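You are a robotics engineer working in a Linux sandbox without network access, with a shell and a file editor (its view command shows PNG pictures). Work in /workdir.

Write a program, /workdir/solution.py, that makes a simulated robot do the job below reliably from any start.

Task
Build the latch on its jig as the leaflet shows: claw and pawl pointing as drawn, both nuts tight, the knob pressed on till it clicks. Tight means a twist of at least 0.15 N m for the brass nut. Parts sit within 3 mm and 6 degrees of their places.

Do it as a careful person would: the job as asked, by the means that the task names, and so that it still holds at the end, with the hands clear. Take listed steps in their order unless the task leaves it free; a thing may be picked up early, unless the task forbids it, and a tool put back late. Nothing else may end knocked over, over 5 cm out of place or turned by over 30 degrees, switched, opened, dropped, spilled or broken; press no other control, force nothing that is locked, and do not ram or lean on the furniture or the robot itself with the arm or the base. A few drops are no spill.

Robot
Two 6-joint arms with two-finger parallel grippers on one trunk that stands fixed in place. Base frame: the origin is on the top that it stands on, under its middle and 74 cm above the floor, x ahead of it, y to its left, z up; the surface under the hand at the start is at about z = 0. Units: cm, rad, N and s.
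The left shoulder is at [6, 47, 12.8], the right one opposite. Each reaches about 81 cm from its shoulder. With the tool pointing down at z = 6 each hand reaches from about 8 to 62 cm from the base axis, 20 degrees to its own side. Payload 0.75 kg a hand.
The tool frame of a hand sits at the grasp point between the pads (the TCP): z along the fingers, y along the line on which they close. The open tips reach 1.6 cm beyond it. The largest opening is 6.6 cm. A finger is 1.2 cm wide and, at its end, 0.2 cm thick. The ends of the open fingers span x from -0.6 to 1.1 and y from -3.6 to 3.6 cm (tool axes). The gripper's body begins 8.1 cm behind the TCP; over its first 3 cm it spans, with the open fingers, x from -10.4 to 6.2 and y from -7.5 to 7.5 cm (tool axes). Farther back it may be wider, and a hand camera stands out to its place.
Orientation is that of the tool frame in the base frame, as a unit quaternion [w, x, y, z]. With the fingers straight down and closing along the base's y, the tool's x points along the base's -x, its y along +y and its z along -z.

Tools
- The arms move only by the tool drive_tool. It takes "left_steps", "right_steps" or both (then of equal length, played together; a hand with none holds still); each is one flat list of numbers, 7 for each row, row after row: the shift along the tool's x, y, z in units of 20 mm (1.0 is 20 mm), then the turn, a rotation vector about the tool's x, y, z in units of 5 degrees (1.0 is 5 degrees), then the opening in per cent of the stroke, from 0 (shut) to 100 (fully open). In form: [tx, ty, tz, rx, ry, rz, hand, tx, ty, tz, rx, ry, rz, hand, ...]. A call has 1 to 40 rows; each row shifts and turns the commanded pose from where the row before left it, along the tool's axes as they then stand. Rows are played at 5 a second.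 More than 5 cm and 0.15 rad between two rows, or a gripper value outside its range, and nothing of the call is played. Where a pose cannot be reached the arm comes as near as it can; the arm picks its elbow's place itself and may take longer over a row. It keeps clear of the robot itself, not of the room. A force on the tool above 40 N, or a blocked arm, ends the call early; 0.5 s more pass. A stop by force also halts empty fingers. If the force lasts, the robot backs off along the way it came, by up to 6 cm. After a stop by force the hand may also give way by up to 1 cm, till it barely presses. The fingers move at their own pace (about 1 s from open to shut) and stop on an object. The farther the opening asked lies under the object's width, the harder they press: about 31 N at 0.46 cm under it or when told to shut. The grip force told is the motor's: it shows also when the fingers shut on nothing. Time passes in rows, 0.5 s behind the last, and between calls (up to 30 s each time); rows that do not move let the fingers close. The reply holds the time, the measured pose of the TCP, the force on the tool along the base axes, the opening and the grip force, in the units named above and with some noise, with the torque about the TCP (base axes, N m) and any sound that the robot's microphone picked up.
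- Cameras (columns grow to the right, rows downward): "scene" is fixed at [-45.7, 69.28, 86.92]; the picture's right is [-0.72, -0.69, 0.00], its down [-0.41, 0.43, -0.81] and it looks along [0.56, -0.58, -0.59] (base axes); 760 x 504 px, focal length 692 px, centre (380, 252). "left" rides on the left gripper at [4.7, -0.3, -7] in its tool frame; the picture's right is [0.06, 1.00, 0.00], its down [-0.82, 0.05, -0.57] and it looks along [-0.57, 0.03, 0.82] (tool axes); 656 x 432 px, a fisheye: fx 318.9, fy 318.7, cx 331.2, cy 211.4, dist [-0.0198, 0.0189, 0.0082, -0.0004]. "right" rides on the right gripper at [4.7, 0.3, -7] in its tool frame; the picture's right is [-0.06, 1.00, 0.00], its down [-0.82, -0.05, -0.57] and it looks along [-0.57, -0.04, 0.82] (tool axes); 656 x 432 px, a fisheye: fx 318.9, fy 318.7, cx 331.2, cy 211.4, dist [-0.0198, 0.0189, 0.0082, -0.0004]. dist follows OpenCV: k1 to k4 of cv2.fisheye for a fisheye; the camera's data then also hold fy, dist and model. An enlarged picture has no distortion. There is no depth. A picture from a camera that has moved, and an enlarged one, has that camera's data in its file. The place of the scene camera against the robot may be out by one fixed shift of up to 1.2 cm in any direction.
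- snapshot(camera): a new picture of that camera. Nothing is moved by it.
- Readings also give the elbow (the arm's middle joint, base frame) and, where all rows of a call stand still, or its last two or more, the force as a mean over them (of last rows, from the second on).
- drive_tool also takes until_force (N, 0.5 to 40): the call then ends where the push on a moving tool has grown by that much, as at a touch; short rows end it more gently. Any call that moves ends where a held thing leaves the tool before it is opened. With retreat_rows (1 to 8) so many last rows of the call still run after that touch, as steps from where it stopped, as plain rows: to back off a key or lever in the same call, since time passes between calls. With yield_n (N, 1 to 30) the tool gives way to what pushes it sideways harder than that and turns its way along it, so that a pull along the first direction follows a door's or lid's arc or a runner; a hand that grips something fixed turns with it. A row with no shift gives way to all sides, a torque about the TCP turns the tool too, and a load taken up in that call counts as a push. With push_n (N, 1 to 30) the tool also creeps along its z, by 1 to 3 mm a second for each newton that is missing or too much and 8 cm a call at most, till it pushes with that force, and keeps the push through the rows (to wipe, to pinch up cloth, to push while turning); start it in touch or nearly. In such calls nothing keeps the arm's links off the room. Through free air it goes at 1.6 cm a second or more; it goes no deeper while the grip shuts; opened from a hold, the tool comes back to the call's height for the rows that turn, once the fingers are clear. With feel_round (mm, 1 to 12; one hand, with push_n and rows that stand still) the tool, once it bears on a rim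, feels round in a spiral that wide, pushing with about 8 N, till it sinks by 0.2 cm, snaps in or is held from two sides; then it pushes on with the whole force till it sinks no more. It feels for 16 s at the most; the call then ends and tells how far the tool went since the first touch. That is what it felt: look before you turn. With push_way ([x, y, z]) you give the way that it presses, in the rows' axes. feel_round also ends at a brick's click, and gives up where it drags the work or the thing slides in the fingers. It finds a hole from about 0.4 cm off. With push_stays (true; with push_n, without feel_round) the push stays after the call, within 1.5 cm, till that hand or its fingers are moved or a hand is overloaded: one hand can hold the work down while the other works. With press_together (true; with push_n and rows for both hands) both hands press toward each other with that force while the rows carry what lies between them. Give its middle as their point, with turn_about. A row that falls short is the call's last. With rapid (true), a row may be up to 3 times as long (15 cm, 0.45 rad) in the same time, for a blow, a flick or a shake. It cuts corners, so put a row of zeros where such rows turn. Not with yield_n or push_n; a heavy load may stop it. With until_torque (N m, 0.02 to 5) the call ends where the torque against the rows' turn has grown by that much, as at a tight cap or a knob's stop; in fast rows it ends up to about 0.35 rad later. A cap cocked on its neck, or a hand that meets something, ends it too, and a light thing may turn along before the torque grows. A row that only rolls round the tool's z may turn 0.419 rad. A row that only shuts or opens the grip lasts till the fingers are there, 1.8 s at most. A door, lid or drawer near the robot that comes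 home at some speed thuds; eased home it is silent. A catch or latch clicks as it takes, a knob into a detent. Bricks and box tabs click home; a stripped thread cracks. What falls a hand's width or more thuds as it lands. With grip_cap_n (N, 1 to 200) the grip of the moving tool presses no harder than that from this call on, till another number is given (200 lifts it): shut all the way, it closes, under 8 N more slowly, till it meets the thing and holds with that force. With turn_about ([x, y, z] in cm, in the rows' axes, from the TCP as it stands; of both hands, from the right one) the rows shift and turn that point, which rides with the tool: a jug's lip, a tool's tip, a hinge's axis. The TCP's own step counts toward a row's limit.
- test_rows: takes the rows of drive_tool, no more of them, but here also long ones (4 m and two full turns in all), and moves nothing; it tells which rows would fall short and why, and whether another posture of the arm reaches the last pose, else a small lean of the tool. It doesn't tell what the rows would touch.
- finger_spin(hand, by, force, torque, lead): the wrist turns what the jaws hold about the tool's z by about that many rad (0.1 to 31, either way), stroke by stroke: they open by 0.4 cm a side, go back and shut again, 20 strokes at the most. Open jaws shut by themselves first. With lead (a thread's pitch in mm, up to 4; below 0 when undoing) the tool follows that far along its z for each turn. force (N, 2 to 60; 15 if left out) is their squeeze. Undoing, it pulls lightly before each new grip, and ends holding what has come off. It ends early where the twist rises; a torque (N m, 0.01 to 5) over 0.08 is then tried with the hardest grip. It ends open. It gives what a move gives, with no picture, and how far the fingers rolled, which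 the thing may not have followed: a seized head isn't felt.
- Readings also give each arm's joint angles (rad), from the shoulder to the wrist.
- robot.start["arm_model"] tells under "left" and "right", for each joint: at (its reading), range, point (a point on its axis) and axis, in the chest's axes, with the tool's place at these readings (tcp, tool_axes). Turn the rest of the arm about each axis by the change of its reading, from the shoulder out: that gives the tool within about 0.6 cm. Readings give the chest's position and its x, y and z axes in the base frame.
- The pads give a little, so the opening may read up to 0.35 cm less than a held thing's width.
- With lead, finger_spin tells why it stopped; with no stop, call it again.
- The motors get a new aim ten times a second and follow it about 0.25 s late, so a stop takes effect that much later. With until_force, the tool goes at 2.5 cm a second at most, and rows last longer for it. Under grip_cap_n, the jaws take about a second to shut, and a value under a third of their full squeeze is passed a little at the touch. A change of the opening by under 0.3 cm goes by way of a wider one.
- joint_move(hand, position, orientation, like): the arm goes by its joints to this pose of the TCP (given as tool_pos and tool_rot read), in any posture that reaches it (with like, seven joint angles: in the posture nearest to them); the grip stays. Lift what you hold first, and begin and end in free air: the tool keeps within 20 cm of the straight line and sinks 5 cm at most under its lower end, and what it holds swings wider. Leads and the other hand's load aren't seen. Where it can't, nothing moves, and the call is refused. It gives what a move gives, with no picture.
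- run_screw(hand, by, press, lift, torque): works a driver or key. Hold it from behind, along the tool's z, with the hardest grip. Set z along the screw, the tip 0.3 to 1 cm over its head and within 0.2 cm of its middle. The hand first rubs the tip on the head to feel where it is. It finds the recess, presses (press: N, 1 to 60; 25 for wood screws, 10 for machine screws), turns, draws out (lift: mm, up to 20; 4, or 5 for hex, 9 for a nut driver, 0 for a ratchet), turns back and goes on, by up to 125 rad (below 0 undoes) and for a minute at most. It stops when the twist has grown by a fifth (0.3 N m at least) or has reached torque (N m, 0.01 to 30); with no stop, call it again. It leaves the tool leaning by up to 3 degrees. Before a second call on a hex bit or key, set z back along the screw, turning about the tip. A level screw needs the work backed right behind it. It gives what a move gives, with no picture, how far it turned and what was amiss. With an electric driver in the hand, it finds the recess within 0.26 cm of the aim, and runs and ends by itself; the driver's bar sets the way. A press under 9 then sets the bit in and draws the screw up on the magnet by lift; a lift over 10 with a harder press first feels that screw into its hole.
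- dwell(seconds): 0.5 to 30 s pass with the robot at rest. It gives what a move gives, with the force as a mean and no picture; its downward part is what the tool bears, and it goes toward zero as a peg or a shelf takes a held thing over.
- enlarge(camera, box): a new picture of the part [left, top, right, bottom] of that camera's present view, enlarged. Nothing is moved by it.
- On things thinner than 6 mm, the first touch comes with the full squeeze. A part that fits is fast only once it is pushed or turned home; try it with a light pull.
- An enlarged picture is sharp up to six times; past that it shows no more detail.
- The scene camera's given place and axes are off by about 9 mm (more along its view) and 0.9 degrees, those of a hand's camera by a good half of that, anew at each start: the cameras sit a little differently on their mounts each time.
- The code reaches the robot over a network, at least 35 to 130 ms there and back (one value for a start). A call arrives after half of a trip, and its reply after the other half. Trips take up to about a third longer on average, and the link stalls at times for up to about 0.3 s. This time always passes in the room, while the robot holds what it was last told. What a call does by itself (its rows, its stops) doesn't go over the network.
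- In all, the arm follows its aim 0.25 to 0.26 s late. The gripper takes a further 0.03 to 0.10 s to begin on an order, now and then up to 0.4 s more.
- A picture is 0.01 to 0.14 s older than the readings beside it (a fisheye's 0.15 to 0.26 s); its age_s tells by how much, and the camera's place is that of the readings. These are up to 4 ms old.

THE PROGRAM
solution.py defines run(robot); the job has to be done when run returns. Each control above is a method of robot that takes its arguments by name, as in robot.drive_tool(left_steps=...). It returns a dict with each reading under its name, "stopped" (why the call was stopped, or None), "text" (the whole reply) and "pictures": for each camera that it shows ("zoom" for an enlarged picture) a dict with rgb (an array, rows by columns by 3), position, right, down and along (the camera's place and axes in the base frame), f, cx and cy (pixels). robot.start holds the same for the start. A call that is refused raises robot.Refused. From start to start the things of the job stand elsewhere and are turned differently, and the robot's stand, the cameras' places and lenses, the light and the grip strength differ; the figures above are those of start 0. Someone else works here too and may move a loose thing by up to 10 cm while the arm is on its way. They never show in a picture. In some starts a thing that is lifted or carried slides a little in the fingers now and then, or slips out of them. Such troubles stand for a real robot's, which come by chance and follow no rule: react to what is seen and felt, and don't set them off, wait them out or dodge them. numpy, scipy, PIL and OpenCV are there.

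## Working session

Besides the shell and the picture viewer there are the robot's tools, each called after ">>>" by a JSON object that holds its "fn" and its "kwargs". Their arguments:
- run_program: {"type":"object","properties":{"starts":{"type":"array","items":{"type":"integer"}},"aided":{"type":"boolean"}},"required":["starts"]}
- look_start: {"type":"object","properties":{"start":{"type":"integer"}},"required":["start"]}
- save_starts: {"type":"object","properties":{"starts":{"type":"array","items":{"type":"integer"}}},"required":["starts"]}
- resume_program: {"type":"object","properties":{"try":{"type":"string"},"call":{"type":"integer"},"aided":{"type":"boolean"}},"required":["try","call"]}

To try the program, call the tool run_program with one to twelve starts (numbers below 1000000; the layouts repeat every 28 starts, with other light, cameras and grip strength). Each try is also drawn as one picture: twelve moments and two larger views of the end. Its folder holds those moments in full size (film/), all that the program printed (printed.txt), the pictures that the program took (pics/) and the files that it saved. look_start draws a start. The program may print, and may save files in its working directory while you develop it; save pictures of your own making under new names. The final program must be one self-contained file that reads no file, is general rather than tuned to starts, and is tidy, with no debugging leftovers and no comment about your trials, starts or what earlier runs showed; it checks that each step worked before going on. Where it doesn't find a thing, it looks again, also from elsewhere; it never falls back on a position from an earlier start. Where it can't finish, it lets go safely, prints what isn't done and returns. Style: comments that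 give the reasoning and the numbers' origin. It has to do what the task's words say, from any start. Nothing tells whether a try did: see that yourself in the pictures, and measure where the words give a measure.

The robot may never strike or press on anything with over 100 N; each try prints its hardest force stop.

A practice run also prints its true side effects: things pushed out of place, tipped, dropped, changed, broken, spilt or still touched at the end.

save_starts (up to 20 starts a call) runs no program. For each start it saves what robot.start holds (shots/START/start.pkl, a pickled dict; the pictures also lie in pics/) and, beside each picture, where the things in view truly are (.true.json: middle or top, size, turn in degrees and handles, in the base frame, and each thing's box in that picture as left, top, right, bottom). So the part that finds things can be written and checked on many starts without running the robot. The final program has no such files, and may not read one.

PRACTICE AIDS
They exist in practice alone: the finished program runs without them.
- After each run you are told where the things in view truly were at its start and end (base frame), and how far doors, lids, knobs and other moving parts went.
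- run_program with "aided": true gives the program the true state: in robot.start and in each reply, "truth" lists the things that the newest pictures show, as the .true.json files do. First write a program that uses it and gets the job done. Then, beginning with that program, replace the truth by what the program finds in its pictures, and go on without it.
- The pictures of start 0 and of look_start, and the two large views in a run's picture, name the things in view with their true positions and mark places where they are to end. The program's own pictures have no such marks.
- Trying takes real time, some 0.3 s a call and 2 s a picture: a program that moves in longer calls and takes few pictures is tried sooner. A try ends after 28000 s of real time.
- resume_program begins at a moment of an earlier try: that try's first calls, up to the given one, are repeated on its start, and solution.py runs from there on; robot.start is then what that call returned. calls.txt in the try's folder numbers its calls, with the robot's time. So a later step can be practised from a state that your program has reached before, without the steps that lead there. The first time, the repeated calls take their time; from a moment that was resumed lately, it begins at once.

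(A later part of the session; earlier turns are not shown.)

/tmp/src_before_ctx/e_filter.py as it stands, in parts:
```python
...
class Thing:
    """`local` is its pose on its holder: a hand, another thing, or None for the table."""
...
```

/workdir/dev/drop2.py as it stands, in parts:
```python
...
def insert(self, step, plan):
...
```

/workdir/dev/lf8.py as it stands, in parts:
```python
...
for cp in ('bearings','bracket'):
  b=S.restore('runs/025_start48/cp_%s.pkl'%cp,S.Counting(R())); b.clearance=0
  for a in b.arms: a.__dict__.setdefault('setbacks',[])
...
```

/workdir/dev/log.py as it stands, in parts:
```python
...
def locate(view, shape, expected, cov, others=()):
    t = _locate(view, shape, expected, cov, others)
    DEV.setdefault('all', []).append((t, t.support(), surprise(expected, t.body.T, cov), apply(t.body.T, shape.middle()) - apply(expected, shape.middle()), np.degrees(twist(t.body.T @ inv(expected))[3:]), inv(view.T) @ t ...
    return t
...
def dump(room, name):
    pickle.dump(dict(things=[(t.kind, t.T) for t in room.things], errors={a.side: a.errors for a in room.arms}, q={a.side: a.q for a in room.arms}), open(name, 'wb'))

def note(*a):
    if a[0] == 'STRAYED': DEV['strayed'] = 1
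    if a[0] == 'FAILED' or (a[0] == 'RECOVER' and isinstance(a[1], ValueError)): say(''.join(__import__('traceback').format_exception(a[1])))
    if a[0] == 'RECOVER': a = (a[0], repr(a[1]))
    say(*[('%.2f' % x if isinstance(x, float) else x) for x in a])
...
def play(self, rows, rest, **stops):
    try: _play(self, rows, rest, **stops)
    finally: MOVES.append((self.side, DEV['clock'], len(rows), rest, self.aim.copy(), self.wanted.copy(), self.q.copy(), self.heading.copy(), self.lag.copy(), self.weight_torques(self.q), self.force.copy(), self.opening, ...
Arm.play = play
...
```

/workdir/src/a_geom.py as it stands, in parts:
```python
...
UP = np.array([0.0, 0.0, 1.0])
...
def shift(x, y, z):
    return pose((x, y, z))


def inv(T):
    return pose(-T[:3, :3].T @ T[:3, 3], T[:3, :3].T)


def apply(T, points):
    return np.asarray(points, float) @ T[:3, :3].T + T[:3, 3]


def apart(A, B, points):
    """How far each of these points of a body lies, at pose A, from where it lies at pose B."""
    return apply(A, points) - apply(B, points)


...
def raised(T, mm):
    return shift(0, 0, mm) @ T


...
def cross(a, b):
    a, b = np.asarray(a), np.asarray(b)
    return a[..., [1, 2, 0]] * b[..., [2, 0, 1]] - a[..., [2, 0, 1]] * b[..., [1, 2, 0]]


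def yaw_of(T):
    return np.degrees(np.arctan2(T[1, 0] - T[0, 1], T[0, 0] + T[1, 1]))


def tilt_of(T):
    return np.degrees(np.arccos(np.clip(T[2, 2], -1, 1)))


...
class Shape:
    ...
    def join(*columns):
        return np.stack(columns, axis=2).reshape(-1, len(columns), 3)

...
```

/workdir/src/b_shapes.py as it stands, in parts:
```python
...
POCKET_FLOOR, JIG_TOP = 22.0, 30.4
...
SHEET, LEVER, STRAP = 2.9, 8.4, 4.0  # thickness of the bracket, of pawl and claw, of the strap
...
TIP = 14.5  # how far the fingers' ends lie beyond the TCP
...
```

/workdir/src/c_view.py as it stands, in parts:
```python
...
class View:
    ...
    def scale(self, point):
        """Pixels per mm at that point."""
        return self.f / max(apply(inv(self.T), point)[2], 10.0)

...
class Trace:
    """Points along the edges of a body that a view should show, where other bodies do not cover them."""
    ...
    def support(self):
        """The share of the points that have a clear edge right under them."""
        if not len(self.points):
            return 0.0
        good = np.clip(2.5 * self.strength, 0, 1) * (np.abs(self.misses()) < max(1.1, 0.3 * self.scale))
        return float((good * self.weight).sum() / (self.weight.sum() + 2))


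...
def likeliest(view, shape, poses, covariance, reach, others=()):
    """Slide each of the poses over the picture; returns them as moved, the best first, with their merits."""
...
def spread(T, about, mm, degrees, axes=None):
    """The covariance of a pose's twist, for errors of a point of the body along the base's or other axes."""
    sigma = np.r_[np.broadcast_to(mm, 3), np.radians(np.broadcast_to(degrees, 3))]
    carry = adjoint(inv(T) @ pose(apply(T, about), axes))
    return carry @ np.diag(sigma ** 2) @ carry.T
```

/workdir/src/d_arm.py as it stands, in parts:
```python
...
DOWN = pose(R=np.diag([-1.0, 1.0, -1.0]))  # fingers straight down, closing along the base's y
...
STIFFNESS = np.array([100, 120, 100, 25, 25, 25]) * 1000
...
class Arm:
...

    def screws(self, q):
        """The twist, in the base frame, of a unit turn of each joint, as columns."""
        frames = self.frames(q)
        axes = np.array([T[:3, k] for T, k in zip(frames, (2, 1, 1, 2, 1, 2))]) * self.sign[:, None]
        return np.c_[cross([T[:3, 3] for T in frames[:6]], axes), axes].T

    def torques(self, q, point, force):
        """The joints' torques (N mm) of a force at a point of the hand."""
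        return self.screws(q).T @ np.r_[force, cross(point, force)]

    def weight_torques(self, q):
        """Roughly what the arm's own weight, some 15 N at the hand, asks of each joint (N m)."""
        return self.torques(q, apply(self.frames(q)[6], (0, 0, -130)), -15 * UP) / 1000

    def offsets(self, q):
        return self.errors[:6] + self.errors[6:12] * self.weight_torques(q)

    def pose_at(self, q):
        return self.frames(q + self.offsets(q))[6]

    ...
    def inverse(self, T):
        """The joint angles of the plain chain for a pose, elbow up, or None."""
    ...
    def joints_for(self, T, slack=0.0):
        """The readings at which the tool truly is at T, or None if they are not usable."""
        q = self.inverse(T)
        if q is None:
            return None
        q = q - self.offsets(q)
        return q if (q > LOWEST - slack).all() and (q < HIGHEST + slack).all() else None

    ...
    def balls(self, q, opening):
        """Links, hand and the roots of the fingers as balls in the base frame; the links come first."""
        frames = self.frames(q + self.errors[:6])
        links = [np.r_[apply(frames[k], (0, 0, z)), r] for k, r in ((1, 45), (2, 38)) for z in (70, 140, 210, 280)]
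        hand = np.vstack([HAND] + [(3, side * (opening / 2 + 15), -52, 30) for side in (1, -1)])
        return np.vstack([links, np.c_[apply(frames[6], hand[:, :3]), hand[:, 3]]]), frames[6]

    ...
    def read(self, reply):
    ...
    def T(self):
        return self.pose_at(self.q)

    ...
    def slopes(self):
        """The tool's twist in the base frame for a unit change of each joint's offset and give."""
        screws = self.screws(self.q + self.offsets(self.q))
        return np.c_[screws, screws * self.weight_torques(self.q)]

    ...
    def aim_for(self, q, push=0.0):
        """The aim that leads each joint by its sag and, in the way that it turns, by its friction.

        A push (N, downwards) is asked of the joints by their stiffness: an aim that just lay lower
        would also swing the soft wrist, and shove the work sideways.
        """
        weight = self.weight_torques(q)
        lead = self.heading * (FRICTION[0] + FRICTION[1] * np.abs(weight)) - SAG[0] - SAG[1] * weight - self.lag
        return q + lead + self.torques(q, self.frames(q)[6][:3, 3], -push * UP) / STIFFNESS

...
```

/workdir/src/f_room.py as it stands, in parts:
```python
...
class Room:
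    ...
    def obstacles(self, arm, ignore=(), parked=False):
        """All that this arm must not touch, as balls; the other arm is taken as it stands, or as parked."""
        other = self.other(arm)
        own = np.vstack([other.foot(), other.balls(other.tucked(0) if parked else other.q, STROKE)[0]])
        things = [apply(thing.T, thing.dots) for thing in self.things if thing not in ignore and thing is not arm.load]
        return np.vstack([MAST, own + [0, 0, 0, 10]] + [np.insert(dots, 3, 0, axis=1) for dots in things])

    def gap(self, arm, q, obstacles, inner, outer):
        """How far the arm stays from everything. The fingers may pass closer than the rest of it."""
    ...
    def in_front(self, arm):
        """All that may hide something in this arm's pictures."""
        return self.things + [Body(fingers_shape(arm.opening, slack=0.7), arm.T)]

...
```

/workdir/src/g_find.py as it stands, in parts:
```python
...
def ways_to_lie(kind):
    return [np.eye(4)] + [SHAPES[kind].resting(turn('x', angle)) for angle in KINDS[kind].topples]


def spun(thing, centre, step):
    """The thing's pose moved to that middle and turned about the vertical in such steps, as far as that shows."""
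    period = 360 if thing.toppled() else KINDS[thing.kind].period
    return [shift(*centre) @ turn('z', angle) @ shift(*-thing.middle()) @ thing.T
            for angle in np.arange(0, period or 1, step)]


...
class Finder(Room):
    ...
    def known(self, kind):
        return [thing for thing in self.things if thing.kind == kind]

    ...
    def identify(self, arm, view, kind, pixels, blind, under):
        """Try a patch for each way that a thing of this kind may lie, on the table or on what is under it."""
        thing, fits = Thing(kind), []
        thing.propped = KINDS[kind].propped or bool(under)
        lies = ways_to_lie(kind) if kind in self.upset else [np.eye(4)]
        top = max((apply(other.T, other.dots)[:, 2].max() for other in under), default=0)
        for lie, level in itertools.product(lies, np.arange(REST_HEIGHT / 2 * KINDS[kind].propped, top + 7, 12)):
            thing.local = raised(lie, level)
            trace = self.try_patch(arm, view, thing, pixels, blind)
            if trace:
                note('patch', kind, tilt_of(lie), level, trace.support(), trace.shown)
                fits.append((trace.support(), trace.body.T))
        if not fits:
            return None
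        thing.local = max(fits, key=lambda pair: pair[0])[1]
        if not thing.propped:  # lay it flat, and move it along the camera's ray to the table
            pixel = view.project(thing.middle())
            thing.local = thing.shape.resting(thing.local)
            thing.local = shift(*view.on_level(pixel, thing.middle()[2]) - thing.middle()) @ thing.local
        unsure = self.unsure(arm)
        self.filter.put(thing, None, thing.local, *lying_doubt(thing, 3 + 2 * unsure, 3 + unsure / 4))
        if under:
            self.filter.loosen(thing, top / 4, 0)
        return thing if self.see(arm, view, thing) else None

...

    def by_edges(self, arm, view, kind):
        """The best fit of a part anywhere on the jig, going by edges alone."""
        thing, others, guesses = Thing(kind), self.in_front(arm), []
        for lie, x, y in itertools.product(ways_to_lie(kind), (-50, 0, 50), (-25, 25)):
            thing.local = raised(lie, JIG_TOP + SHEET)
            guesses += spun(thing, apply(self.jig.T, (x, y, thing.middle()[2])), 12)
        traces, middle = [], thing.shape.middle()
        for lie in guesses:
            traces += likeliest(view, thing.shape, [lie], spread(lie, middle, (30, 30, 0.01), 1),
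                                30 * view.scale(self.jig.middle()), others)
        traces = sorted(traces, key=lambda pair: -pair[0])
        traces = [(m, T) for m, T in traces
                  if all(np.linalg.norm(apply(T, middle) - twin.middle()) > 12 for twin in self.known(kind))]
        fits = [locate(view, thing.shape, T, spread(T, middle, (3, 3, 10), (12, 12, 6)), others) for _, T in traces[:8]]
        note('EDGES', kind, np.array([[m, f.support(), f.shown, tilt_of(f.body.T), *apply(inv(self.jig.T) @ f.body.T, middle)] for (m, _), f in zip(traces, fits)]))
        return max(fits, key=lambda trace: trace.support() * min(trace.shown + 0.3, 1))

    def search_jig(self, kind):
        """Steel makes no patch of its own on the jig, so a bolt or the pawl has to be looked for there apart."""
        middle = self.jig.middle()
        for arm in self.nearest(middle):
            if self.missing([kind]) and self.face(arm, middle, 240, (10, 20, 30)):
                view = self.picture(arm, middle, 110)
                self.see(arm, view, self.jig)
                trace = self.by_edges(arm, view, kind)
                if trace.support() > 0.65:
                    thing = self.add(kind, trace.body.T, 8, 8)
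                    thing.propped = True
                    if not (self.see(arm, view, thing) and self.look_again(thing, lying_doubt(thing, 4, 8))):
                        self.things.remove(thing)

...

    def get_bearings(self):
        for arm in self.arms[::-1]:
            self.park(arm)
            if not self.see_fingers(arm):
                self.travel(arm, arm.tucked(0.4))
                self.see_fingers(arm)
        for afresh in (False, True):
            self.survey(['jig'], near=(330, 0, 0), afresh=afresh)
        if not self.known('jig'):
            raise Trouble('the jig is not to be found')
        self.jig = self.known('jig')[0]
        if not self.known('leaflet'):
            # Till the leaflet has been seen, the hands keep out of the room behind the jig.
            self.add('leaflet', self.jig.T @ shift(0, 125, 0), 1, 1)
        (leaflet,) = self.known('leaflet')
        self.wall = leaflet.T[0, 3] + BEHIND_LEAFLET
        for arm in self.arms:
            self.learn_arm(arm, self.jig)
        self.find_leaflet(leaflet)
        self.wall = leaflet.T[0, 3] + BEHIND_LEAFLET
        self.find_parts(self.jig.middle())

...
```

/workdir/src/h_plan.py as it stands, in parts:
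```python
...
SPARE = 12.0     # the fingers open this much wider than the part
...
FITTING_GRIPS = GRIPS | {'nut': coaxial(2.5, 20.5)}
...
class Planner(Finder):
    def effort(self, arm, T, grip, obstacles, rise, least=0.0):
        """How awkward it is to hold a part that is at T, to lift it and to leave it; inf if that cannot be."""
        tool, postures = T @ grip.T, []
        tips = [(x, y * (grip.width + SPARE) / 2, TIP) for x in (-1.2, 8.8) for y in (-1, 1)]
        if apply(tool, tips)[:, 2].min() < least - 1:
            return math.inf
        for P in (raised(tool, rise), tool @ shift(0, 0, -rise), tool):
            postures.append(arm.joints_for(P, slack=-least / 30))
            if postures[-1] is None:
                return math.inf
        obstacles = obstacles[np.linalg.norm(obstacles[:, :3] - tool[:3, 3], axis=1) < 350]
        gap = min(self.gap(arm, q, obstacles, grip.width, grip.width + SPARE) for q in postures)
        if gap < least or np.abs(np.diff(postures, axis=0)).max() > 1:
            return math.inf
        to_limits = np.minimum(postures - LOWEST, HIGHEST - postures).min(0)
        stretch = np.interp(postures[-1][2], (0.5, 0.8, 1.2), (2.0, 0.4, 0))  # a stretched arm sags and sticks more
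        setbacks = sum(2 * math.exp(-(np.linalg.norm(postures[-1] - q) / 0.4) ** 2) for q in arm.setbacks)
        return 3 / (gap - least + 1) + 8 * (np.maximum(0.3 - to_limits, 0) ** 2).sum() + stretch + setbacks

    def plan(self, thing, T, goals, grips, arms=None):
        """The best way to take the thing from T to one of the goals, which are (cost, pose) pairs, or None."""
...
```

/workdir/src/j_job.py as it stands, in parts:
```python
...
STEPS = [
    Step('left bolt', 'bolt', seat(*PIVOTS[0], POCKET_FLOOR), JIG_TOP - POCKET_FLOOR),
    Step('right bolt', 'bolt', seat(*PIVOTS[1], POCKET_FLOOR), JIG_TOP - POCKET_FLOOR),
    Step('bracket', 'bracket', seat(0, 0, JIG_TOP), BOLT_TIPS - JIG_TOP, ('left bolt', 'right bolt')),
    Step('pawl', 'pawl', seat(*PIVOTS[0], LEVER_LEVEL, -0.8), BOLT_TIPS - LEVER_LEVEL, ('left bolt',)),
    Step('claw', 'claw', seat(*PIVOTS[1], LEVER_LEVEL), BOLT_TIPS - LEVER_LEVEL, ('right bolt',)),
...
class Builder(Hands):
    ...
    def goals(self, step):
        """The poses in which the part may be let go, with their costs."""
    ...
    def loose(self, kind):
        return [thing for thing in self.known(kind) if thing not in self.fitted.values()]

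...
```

```bash
cd /workdir; awk '/CHECKPOINT bracket/{f=1} f' runs/040_start308/log.txt | cut -c1-220 | head -90; grep -n "pawl" runs/040_start308/log.txt | head -8 | cut -c1-200
```

```text
  349 CHECKPOINT bracket call 206 wall 514 cpu 83 rss 205 MB
  392   v43 r pawl ok sup 0.79 shown 1.00 sur 1 [ 1.93  0.43 -0.03] [ 0.06 -0.08  0.46] post 0.78 | true [-8.7 -5.1 -0.1] yaw -0 tilt 0
  392 RECOVER Trouble('no grip is free for the pawl')
  423   v44 r pawl ok sup 0.80 shown 1.00 sur 0 [ 0.35  0.31 -0.01] [ 0.01  0.   -0.33] post 0.81 | true [-9.  -5.4 -0.1] yaw -0 tilt 0
  423 RECOVER Trouble('no grip is free for the pawl')
  423 RELAY pawl right 4.93 0.00 [195.8 -13.4   0. ] 0.04 0.00
  438   v45 r pawl ok sup 0.90 shown 1.00 sur 1 [-1.38 -0.71 -0.37] [ 0.   -0.11  0.62] post 0.91 | true [-7.6 -4.7 -0.1] yaw -1 tilt 0
  438 refound 1.46
  442 creep 28 [1.04 0.99 1.88]
  443 creep 20 [0.19 0.98 0.86]
  443   v46 r pawl ok sup 0.85 shown 1.00 sur 1 [ 0.18  0.21 -0.03] [ 0.07 -0.09 -0.11] post 0.84 | true [-7.7 -4.9 -0.1] yaw -1 tilt 0
  448 creep 13 [1.01 0.44 0.5 ]
  449 creep 8 [ 0.35 -0.93 -0.49]
  450 creep 4 [ 0.55 -0.79 -0.77]
  453 grip pawl 19.10 18.00 [ 0.68  0.04 -0.12  0.    0.    0.  ]
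  455   v47 r pawl ok sup 0.88 shown 0.98 sur 2 [-0.18  0.68  0.12] [ 2.01 -1.36 -1.1 ] post 0.86 | true [-7.4 -4.9  0.4] yaw 1 tilt 1
  468   v48 r pawl ok sup 0.90 shown 0.99 sur 1 [-0.24 -0.13  0.03] [ 0.08 -0.64  0.07] post 0.89 | true [-2.8 -1.1 -0.5] yaw 1 tilt 2
  471 creep 14 [-0.57 -1.16 -0.52]
  472 creep 8 [-0.12  0.13 -1.13]
  474 creep 4 [ 0.06  0.13 -0.84]
  480   v49 r pawl ok sup 0.85 shown 1.00 sur 0 [-0.62  0.22  0.05] [ 0.01 -0.01  0.59] post 0.84 | true [-2.4 -1.2 -0.1] yaw 0 tilt 0
  524   v50 l pawl ok sup 0.89 shown 1.00 sur 0 [ 0.65 -0.87 -0.39] [ 0.01 -0.11  0.32] post 0.87 | true [-2.8 -0.4 -0.1] yaw 0 tilt 0
  524 RECOVER Trouble('no grip is free for the pawl')
  552   v51 l pawl ok sup 0.88 shown 1.00 sur 0 [-0.4  -0.14 -0.38] [ 0.03 -0.09  0.05] post 0.87 | true [-2.3 -0.3 -0.1] yaw 0 tilt 0
  552 RECOVER Trouble('no grip is free for the pawl')
  583   v52 l pawl ok sup 0.88 shown 1.00 sur 0 [-0.09 -0.03 -0.27] [ 0.03 -0.1  -0.04] post 0.86 | true [-2.1 -0.3 -0.1] yaw 0 tilt 0
  583 RECOVER Trouble('no grip is free for the pawl')
  614   v53 l pawl ok sup 0.88 shown 1.00 sur 0 [ 0.08 -0.05 -0.35] [ 0.02 -0.11 -0.01] post 0.85 | true [-2.  -0.2 -0.1] yaw 0 tilt 0
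  614 RECOVER Trouble('no grip is free for the pawl')
  646   v54 l pawl ok sup 0.88 shown 1.00 sur 0 [ 0.21  0.13 -0.25] [ 0.01 -0.08  0.01] post 0.87 | true [-2.2 -0.4 -0.1] yaw 0 tilt 0
  646 RECOVER Trouble('no grip is free for the pawl')
  677   v55 l pawl ok sup 0.87 shown 1.00 sur 0 [-0.03 -0.07 -0.14] [-0.   -0.08  0.02] post 0.85 | true [-2.1 -0.3 -0. ] yaw 0 tilt 0
  677 RECOVER Trouble('no grip is free for the pawl')
  708   v56 l pawl ok sup 0.89 shown 1.00 sur 0 [-0.11  0.09 -0.17] [ 0.   -0.05  0.  ] post 0.86 | true [-1.9 -0.4 -0. ] yaw 0 tilt 0
  708 RECOVER Trouble('no grip is free for the pawl')
  740   v57 l pawl ok sup 0.88 shown 1.00 sur 0 [-0.02 -0.01 -0.07] [-0.02 -0.06 -0.03] post 0.87 | true [-1.9 -0.4 -0. ] yaw 0 tilt 0
  740 Traceback (most recent call last):
  File "solution.py", line 2303, in run
    builder.build()
    ~~~~~~~~~~~~~^^
  File "solution.py", line 2285, in build
    self.persist(self.fit, step)
    ~~~~~~~~~~~~^^^^^^^^^^^^^^^^
  File "solution.py", line 2274, in persist
    raise trouble
  File "solution.py", line 2271, in persist
    return action(*arguments)
  File "solution.py", line 2179, in fit
    plan = self.fetch(step)
  File "solution.py", line 1931, in fetch
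    self.relay(things[0], step)
    ~~~~~~~~~~^^^^^^^^^^^^^^^^^
  File "solution.py", line 1910, in relay
    raise Trouble(f'no grip is free for the {step.kind}')
<run_path>.Trouble: no grip is free for the pawl

  740 FAILED no grip is free for the pawl
  752 END wall 1089 cpu 431
29:   91 patch pawl 0.00 0.00 0.93 1.00
30:   91   v12 r pawl ok sup 0.94 shown 1.00 sur 0 [ 1.01 -0.33 -1.38] [ 0.02  0.02 -0.01] post 0.95 | true [-5.2 -2.7 -0.1] yaw 0 tilt 0
211:  392   v43 r pawl ok sup 0.79 shown 1.00 sur 1 [ 1.93  0.43 -0.03] [ 0.06 -0.08  0.46] post 0.78 | true [-8.7 -5.1 -0.1] yaw -0 tilt 0
212:  392 RECOVER Trouble('no grip is free for the pawl')
213:  423   v44 r pawl ok sup 0.80 shown 1.00 sur 0 [ 0.35  0.31 -0.01] [ 0.01  0.   -0.33] post 0.81 | true [-9.  -5.4 -0.1] yaw -0 tilt 0
214:  423 RECOVER Trouble('no grip is free for the pawl')
215:  423 RELAY pawl right 4.93 0.00 [195.8 -13.4   0. ] 0.04 0.00
216:  438   v45 r pawl ok sup 0.90 shown 1.00 sur 1 [-1.38 -0.71 -0.37] [ 0.   -0.11  0.62] post 0.91 | true [-7.6 -4.7 -0.1] yaw -1 tilt 0
```

View /workdir/runs/040_start308/film.png

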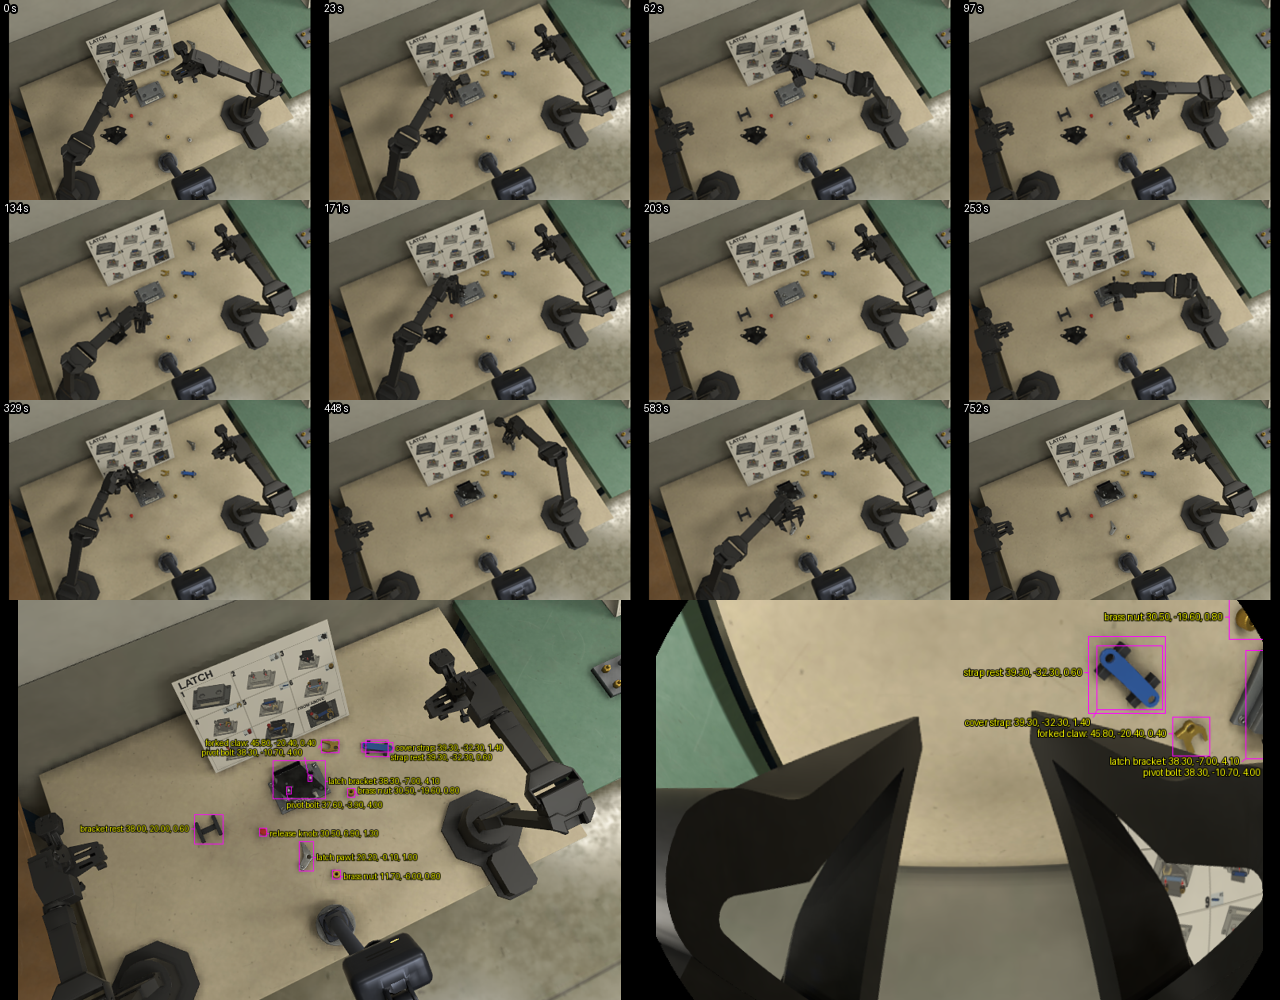

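```bash
cd /workdir; cat > dev/off.py <<'E'
"""Offline helper: load a checkpoint with a stub robot."""
import sys, os, importlib.util, glob, pickle
import numpy as np
np.set_printoptions(precision=2, suppress=True, linewidth=170)
def load():
    text = ''.join(open(p).read() for p in sorted(glob.glob('/workdir/src/[a-z]_*.py'))) + open('/workdir/dev/log.py').read()
    g = {'__name__': 'sol'}
    exec(compile(text, 'sol', 'exec'), g)
    g['say'] = lambda *a: None
    return g
class Stub:
    n = 0
    class Refused(Exception): pass
    def test_rows(self, **kw): return {'text': ''}
def room(g, path):
    b = g['restore'](path, Stub())
    b.park = lambda arm: None
    return b
E
python3 - <<'E'
import sys; sys.path.insert(0,'dev')
from off import *
g = load(); globals().update({k:v for k,v in g.items() if not k.startswith('__')})
b = room(g, 'runs/040_start308/cp_bracket.pkl')
for t in b.things: print(t.kind, t.T[:3,3], yaw_of(t.T), tilt_of(t.T))
print('wall', b.wall)
step = STEPS[3]; pawl = b.loose('pawl')[0]
goal = b.goals(step)[0][1]
for arm in b.arms:
    obs = b.obstacles(arm, ignore=[pawl], parked=True)
    for grip in FITTING_GRIPS['pawl']:
        tool = goal @ grip.T
        out = []
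        for P in (raised(tool, 36), tool @ shift(0,0,-36), tool):
            q = arm.joints_for(P)
            if q is None: out.append(('x', arm.inverse(P))); break
            per = {}
            for t in b.things:
                if t is pawl: continue
                gp = b.gap(arm, q, np.insert(apply(t.T, t.dots), 3, 0, axis=1), grip.width, grip.width+SPARE)
                if gp < 3: per[t.kind] = round(float(gp),1)
            out.append(per)
        print(arm.side, round(grip.cost,2), round(float(yaw_of(grip.T @ DOWN))), out)
E
```

```text
jig [383.27 -70.12   0.19] -89.37097587875718 0.06193931103911459
leaflet [521.67 -84.64   1.04] -89.9328883303887 0.37203280668824196
claw [ 450.39 -212.83   -0.  ] 140.03845770701173 0.008601256367150712
bolt [380.05 -36.58  22.05] 29.917328819316023 1.0529973082803
nut [ 309.96 -193.82   -0.  ] 0.003014851055204702 0.010814311327006434
knob [306.56  72.7   -0.  ] -0.0015604303683678245 0.0020997500142905896
bracket [382.32 -70.37  30.95] -88.3210264424494 0.10571489630117711
bracket rest [381.39 203.66   0.  ] 90.70818394997944 0.033922696052799954
strap [ 400.48 -319.92    8.68] 59.028659048556186 2.879070107639036
strap rest [ 398.44 -321.06    0.  ] 58.81039251769597 0.0
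pawl [ 557.97 -432.39   -0.  ] 30.918536010384223 0.010906010500440353
bolt [ 387.21 -104.11   21.65] -148.41811754791428 0.7942473058357908
nut [120.7  -59.97  -0.  ] -0.0010767337307016301 0.007434956123644051
wall 721.6676662028577
left 0.0 -54 [('x', None)]
left 0.11 -54 [('x', None)]
left 0.44 -54 [('x', None)]
left 1.0 -54 [('x', None)]
left 1.78 -54 [('x', None)]
left 0.25 -54 [('x', None)]
left 1.0 -54 [('x', None)]
left 2.25 -54 [('x', None)]
left 0.0 126 [('x', None)]
left 0.11 126 [('x', None)]
left 0.44 126 [('x', None)]
left 1.0 126 [('x', None)]
left 1.78 126 [('x', None)]
left 0.25 126 [('x', None)]
left 1.0 126 [('x', None)]
left 2.25 126 [('x', None)]
right 0.0 -54 [{}, {}, {'jig': -1.0, 'bolt': 2.9, 'bracket': -2.5}]
right 0.11 -54 [{}, {}, {'jig': -0.6, 'bolt': 2.8, 'bracket': -2.1}]
right 0.44 -54 [{}, {}, {'jig': -0.3, 'bolt': 2.7, 'bracket': -1.8}]
right 1.0 -54 [{}, {}, {'jig': -0.0, 'bolt': 2.6, 'bracket': -1.4}]
right 1.78 -54 [{}, {}, {'jig': 0.0, 'bolt': 2.0, 'bracket': -1.0}]
right 0.25 -54 [('x', None)]
right 1.0 -54 [('x', None)]
right 2.25 -54 [('x', None)]
right 0.0 126 [{}, {}, {'jig': -1.0, 'bolt': 3.0, 'bracket': -2.5}]
right 0.11 126 [('x', None)]
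right 0.44 126 [('x', None)]
right 1.0 126 [('x', None)]
right 1.78 126 [('x', None)]
right 0.25 126 [{}, {}, {'jig': -0.6, 'bolt': 2.8, 'bracket': -2.1}]
right 1.0 126 [{}, {}, {'jig': -0.3, 'bolt': 2.7, 'bracket': -1.8}]
right 2.25 126 [{}, {}, {'jig': -0.1, 'bolt': 2.6, 'bracket': -1.4}]
```

```bash
cd /workdir; grep -h "INSPECT bracket" runs/03[2-7]_*/log.txt runs/040*/log.txt | awk '{$1="";print}' | sed 's/.*\] \[//' | tr '\n' ';' | cut -c1-1500; echo; python3 - <<'E'
import sys; sys.path.insert(0,'dev')
from off import *
g = load(); globals().update({k:v for k,v in g.items() if not k.startswith('__')})
for p in sorted(glob.glob('runs/03[25]_*/cp_bracket.pkl'))+['runs/040_start308/cp_bracket.pkl']:
    try: b = room(g, p)
    except Exception as e: print(p, e); continue
    out=[]
    for arm in b.arms:
        for grip in FITTING_GRIPS['pawl']:
            tool = b.goals(STEPS[3])[0][1] @ grip.T
            q = arm.joints_for(tool)
            if q is not None:
                out.append((arm.side[0], apart(arm.balls(q, 20)[1], tool, (0,0,TIP)).round(1), apart(arm.pose_at(q), tool, (0,0,TIP)).round(2))); break
    print(p[5:17], *out)
E
```

```text
-0.17 -0.01] 0.42 1.28;-0.31 -0.02] 0.49 1.36;0.74 0.24] 0.42 0.50;0.66 0.18] 0.40 0.48;0.42 0.04] 0.46 -0.20;0.36 0.13] 0.47 -0.14;0.06 0.37] 0.57 -0.54;0.06 0.36] 0.58 -0.52;0.04 0.62] 1.09 0.88;-0.01 0.5 ] 1.06 0.83;-0.15 0.13] 0.59 0.16;-0.24 0.03] 0.56 0.15;0.35 0.36] 0.01 0.08;0.54 0.49] 0.08 0.09;0.33 0.19] 0.52 -0.57;0.42 0.28] 0.43 -0.53;-0.05 0.14] 0.58 -0.70;0.01 0.22] 0.62 -0.70;-0.48 -0.16] 0.31 0.41;-0.48 -0.11] 0.35 0.44;-0.42 -0.34] 0.14 0.11;-0.3 -0.16] 0.15 0.13;1.32 1.7 ] 0.32 0.58;1.22 1.55] 0.30 0.60; 0.14 -0.15] 0.55 0.98; 3.7 12.36] 7.27 -0.79; 3.12 12.1 ] 7.56 -0.99;0.11 0.5 ] 0.71 0.67;0.35 0.65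] 0.43 -0.12;-0.76 -0.03] 0.67 0.36;0.15 0.24] 0.13 1.15;-0.16 0.16] 0.28 0.80;0.26 0.11] 0.77 -0.17;1.55 1.24] 0.29 0.49;-0.13 0.09] 0.37 0.45;0.38 0.36] 0.04 1.23;-0.35 0.53] 0.86 0.74;0.61 0.49] 0.18 1.57;0.37 0.28] 0.23 0.58;-0.3 -0.07] 0.51 -0.14;0.19 0.46] 0.31 0.63;-0.41 -0.84] 0.53 0.09;-0.61 0.02] 0.73 -0.95;0.22 0.33] 0.68 0.19;0.26 0.58] 0.62 -0.65;0.67 0.34] 0.30 0.09;-0.13 0.54] 0.60 0.69;-0.07 0.51] 0.51 0.71; 0.67 -0.06] 0.68 1.85; 0.41 -0.26] 0.72 -0.41;0.46 0.52] 0.06 0.63;0.23 0. ] 0.19 1.33;0.41 0.3 ] 0.16 1.05;0.28 0.17] 0.09 0.04;

032_start200 ('l', array([ 0.7, -0.9,  2.3]), array([0.01, 0.01, 0.  ])) ('r', array([0. , 0.1, 4.6]), array([-0.  ,  0.  ,  0.01]))
032_start201 ('l', array([-0.9,  1.1,  0.4]), array([-0.01,  0.02, -0.01])) ('r', array([0.2, 0.4, 1.2]), array([-0., -0., -0.]))
032_start202 ('l', array([ 0.3, -0.8,  0.8]), array([ 0., -0.,  0.])) ('r', array([0.6, 1.5, 3.4]), array([0., 0., 0.]))
032_start203 ('r', array([0.4, 0.5, 2.5]), array([-0.01, -0.  , -0.01]))
032_start204 ('l', array([ 0. , -0.1,  0.9]), array([ 0., -0., -0.])) ('r', array([0.7, 1.1, 1.4]), array([-0.01, -0.01, -0.01]))
032_start205 ('l', array([-0.7,  1.3, -2. ]), array([ 0.  ,  0.  , -0.01])) ('r', array([-0.4, -1.1, -1.2]), array([-0.  , -0.01, -0.01]))
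032_start206 ('l', array([ 0. , -0.1,  1.4]), array([-0., -0.,  0.])) ('r', array([0.1, 0.2, 1.4]), array([ 0.  ,  0.  , -0.01]))
032_start207 ('l', array([ 0.2, -0.4,  2.4]), array([ 0.  ,  0.  , -0.01])) ('r', array([0.2, 0.4, 1.4]), array([-0.  , -0.  , -0.01]))
032_start208 ('r', array([0.1, 0.1, 1.2]), array([-0., -0., -0.]))
032_start209 ('l', array([ 0. , -0. , -0.2]), array([-0., -0.,  0.])) ('r', array([0.5, 0.9, 3. ]), array([-0.  , -0.  , -0.01]))
032_start210 ('l', array([-0.7,  1. ,  0.3]), array([-0.,  0., -0.])) ('r', array([0.2, 0.5, 2.5]), array([-0., -0., -0.]))
032_start211 ('l', array([ 1.3, -2.1,  5.5]), array([ 0.  , -0.01, -0.  ])) ('r', array([0.7, 1.2, 3.8]), array([-0.  , -0.  , -0.02]))
035_start212 ('l', array([-0.4,  0.5, -1.3]), array([-0.,  0., -0.])) ('r', array([-0.1, -0.2, -0. ]), array([ 0., -0.,  0.]))
035_start213 ('l', array([ 0.7, -1. ,  0.9]), array([-0., -0.,  0.])) ('r', array([0.5, 0.9, 3.9]), array([-0.  , -0.  , -0.02]))
035_start214 ('l', array([-0.5,  0.8, -1.9]), array([0., 0., 0.])) ('r', array([0.6, 1. , 4.1]), array([ 0., -0., -0.]))
035_start215 ('l', array([-0.1,  0.2, -1. ]), array([ 0.  , -0.01,  0.  ])) ('r', array([-0.3, -0.6,  0.1]), array([ 0., -0., -0.]))
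035_start216 ('l', array([ 0.6, -1.1,  6.7]), array([-0.  ,  0.  , -0.01])) ('r', array([-0.9, -1.5, -0.2]), array([ 0.,  0., -0.]))
035_start217 ('r', array([0.3, 0.4, 1.7]), array([ 0.  , -0.  , -0.01]))
035_start218 ('l', array([-0.8,  0.8, -0.8]), array([-0.  ,  0.01, -0.01])) ('r', array([0.1, 0.1, 1.6]), array([-0., -0.,  0.]))
035_start219 ('r', array([0.1, 0.2, 0.4]), array([-0.,  0.,  0.]))
035_start220 ('l', array([-0.7,  0.8, -0.3]), array([ 0.  ,  0.01, -0.  ])) ('r', array([0.5, 0.9, 3.1]), array([ 0.  , -0.01, -0.01]))
035_start221 ('r', array([0.1, 0.1, 0.6]), array([0., 0., 0.]))
035_start222 ('l', array([-0.3,  0.5, -0.2]), array([ 0., -0.,  0.])) ('r', array([-0.2, -0.4,  0.3]), array([0., 0., 0.]))
035_start223 ('r', array([0.4, 0.5, 1.6]), array([0., 0., 0.]))
040_start308 ('r', array([-1.4, -1.9, -5.8]), array([-0.01, -0.02, -0.04]))
```

```bash
cd /workdir; python3 - <<'E'
def sub(p, a, b):
    s=open(p).read(); assert s.count(a)==1, (p, a, s.count(a)); open(p,'w').write(s.replace(a,b))
sub('src/d_arm.py', "frames = self.frames(q + self.errors[:6])", "frames = self.frames(q + self.offsets(q))")
sub('src/d_arm.py', '''    def torques(self, q, point, force):
        """The joints' torques (N mm) of a force at a point of the hand."""
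        return self.screws(q).T @ np.r_[force, cross(point, force)]

    def weight_torques(self, q):
        """Roughly what the arm's own weight, some 15 N at the hand, asks of each joint (N m)."""
        return self.torques(q, apply(self.frames(q)[6], (0, 0, -130)), -15 * UP) / 1000
''', '''    def torques(self, q, back, newtons):
        """The joints' torques (N mm) of a downward force on the hand, so far behind the TCP."""
        frames = self.frames(q)
        return -newtons * np.r_[UP, cross(apply(frames[6], (0, 0, -back)), UP)] @ self.screws(frames)

    def weight_torques(self, q):
        """Roughly what the arm's own weight, some 15 N at the hand, asks of each joint (N m)."""
        return self.torques(q, 130, 15) / 1000
''')
sub('src/d_arm.py', '''    def screws(self, q):
        """The twist, in the base frame, of a unit turn of each joint, as columns."""
        frames = self.frames(q)
''', '''    def screws(self, frames):
        """The twist, in the base frame, of a unit turn of each joint, as columns."""
''')
sub('src/d_arm.py', "screws = self.screws(self.q + self.offsets(self.q))", "screws = self.screws(self.frames(self.q + self.offsets(self.q)))")
sub('src/d_arm.py', "self.torques(q, self.frames(q)[6][:3, 3], -push * UP) / STIFFNESS", "self.torques(q, 0, push) / STIFFNESS")
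sub('src/h_plan.py', "        for P in (raised(tool, rise), tool @ shift(0, 0, -rise), tool):\n", "        # The fingertips end just over what the part lies on, whose height is known to 2 mm: that is no obstacle.\n        for P in (raised(tool, rise), tool @ shift(0, 0, -rise), raised(tool, 2)):\n")
sub('dev/log.py', "self.screws(self.q)", "self.screws(self.frames(self.q))")
s=open('src/g_find.py').read()
old=s[s.index("    def by_edges("):s.index("    def search_jig(")]
new='''    def by_edges(self, arm, view, kind):
        """The trace of the best fit of a part anywhere on the jig, going by edges alone; None if none is good."""
        thing, others, guesses = Thing(kind), self.in_front(arm), []
        shape, middle, reach = thing.shape, thing.shape.middle(), 30 * view.scale(self.jig.middle())
        for lie, x, y in itertools.product(ways_to_lie(kind), (-50, 0, 50), (-25, 25)):
            thing.local = raised(lie, JIG_TOP + SHEET)
            for T in spun(thing, apply(self.jig.T, (x, y, thing.middle()[2])), 12):
                guesses += likeliest(view, shape, [T], spread(T, middle, (30, 30, 0.01), 1), reach, others)

        def new(T):
            return all(np.linalg.norm(apply(T, middle) - twin.middle()) > 15 for twin in self.known(kind))

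        best = [T for _, T in sorted(guesses, key=lambda pair: -pair[0]) if new(T)][:10]
        traces = [locate(view, shape, T, spread(T, middle, (3, 3, 10), (12, 12, 6)), others) for T in best]
        note('EDGES', kind, np.array([[f.support(), f.shown, tilt_of(f.body.T), *apply(inv(self.jig.T) @ f.body.T, middle)] for f in traces]))
        # The jig's label and pockets give chance fits of up to 0.7.
        good = [trace for trace in traces if trace.support() > 0.72 and trace.shown > 0.6 and new(trace.body.T)]
        return max(good, key=Trace.support, default=None)

'''
s=s.replace(old,new).replace("                if trace.support() > 0.65:\n                    thing = self.add","                if trace:\n                    thing = self.add")
open('src/g_find.py','w').write(s)
E
cat > dev/cmp_plans.py <<'E'
import sys, time; sys.path.insert(0,'/workdir/dev')
import off; from off import *
src = sys.argv[1]
text = ''.join(open(p).read() for p in sorted(glob.glob(src + '/[a-z]_*.py'))) + open('/workdir/dev/log.py').read()
g = {'__name__': 'sol'}; exec(compile(text, 'sol', 'exec'), g); g['say'] = lambda *a: None
globals().update({k:v for k,v in g.items() if not k.startswith('__')})
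names = ['bearings'] + [s.name for s in STEPS]
res = {}
for d in sorted(glob.glob('/workdir/runs/03[257]_*')) + ['/workdir/runs/040_start308']:
    for name, step in zip(names, STEPS):
        p = d + '/cp_%s.pkl' % name.replace(' ', '_')
        if not os.path.exists(p): continue
        b = room(g, p); t0 = time.time()
        plans = [b.plan(t, t.T, b.goals(step), FITTING_GRIPS[step.kind]) for t in b.loose(step.kind)]
        plans = [p for p in plans if p]
        best = min(plans, key=lambda p: p.cost, default=None)
        res[d[-12:], step.name] = (best and (best.arm.side, best.cost, best.grip.cost), time.time() - t0)
pickle.dump(res, open(sys.argv[2], 'wb'))
E
(python3 dev/cmp_plans.py /workdir/old/src_039 /tmp/old.pkl &  python3 dev/cmp_plans.py /workdir/src /tmp/new.pkl; wait)
python3 - <<'E'
import pickle, numpy as np
a,b=pickle.load(open('/tmp/old.pkl','rb')),pickle.load(open('/tmp/new.pkl','rb'))
print(len(a), sum(v[1] for v in a.values()), sum(v[1] for v in b.values()))
for k in a:
    x,y=a[k][0],b[k][0]
    if (x is None)!=(y is None) or (x and (abs(x[1]-y[1])>0.8 or x[0]!=y[0] or abs(x[2]-y[2])>0.5)): print(k, x and (x[0], round(x[1],2), round(x[2],2)), y and (y[0], round(y[1],2), round(y[2],2)))
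print('none both', [k for k in a if a[k][0] is None and b[k][0] is None])
E
```

```text
313 458.3960967063904 477.84636878967285
('032_start200', 'left bolt') ('right', np.float64(0.83), 0.11) ('left', np.float64(0.79), 0.11)
('032_start204', 'left bolt') ('left', np.float64(0.87), 0.11) ('right', np.float64(0.63), 0.0)
('032_start205', 'claw') None ('left', np.float64(4.53), 1.0)
('035_start212', 'left bolt') ('right', np.float64(0.94), 0.11) ('left', np.float64(0.83), 0.11)
('035_start212', 'strap') ('right', np.float64(2.51), 0.11) ('right', np.float64(1.53), 0.11)
('035_start213', 'left bolt') ('right', np.float64(0.92), 0.11) ('left', np.float64(0.83), 0.11)
('035_start214', 'left bolt') ('right', np.float64(0.8), 0.11) ('left', np.float64(0.69), 0.11)
('035_start215', 'claw') ('right', np.float64(1.05), 0.0) ('left', np.float64(0.8), 0.11)
('035_start219', 'bracket') None ('left', np.float64(8.07), 3.78)
('035_start219', 'strap') ('right', np.float64(2.6), 0.11) ('right', np.float64(1.24), 0.0)
('035_start221', 'right bolt') ('left', np.float64(1.85), 1.0) ('right', np.float64(1.84), 1.0)
('035_start221', 'strap') ('right', np.float64(2.33), 0.0) ('right', np.float64(1.4), 0.0)
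('035_start222', 'right bolt') ('right', np.float64(1.38), 0.44) ('left', np.float64(0.71), 0.11)
('035_start222', 'bracket') ('left', np.float64(1.79), 1.0) ('left', np.float64(1.56), 0.44)
('035_start222', 'strap') ('right', np.float64(2.81), 0.11) ('right', np.float64(1.38), 0.11)
('037_start226', 'pawl') ('left', np.float64(3.48), 1.0) ('left', np.float64(2.57), 1.0)
('037_start228', 'left bolt') ('right', np.float64(0.72), 0.11) ('left', np.float64(0.81), 0.11)
('037_start233', 'pawl') ('left', np.float64(1.16), 0.44) ('right', np.float64(1.02), 0.11)
('037_start233', 'claw') ('left', np.float64(5.2), 1.0) ('left', np.float64(4.08), 1.0)
('037_start234', 'strap') ('right', np.float64(2.55), 0.11) ('right', np.float64(1.64), 0.0)
('040_start308', 'left bolt') ('left', np.float64(1.34), 0.44) ('right', np.float64(0.68), 0.11)
('040_start308', 'right bolt') ('right', np.float64(1.52), 0.44) ('right', np.float64(0.63), 0.0)
('040_start308', 'pawl') None ('right', np.float64(0.91), 0.11)
none both [('032_start203', 'bracket'), ('032_start203', 'right nut'), ('032_start207', 'bracket'), ('032_start208', 'right nut'), ('032_start210', 'left nut'), ('035_start212', 'left nut'), ('035_start214', 'right nut'), ('035_start215', 'bracket'), ('035_start216', 'pawl'), ('035_start218', 'pawl'), ('035_start219', 'right nut'), ('035_start221', 'right nut'), ('037_start226', 'right bolt'), ('037_start226', 'left nut'), ('037_start226', 'right nut'), ('037_start228', 'right bolt'), ('037_start231', 'bracket'), ('037_start234', 'right nut'), ('037_start235', 'bracket')]
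```

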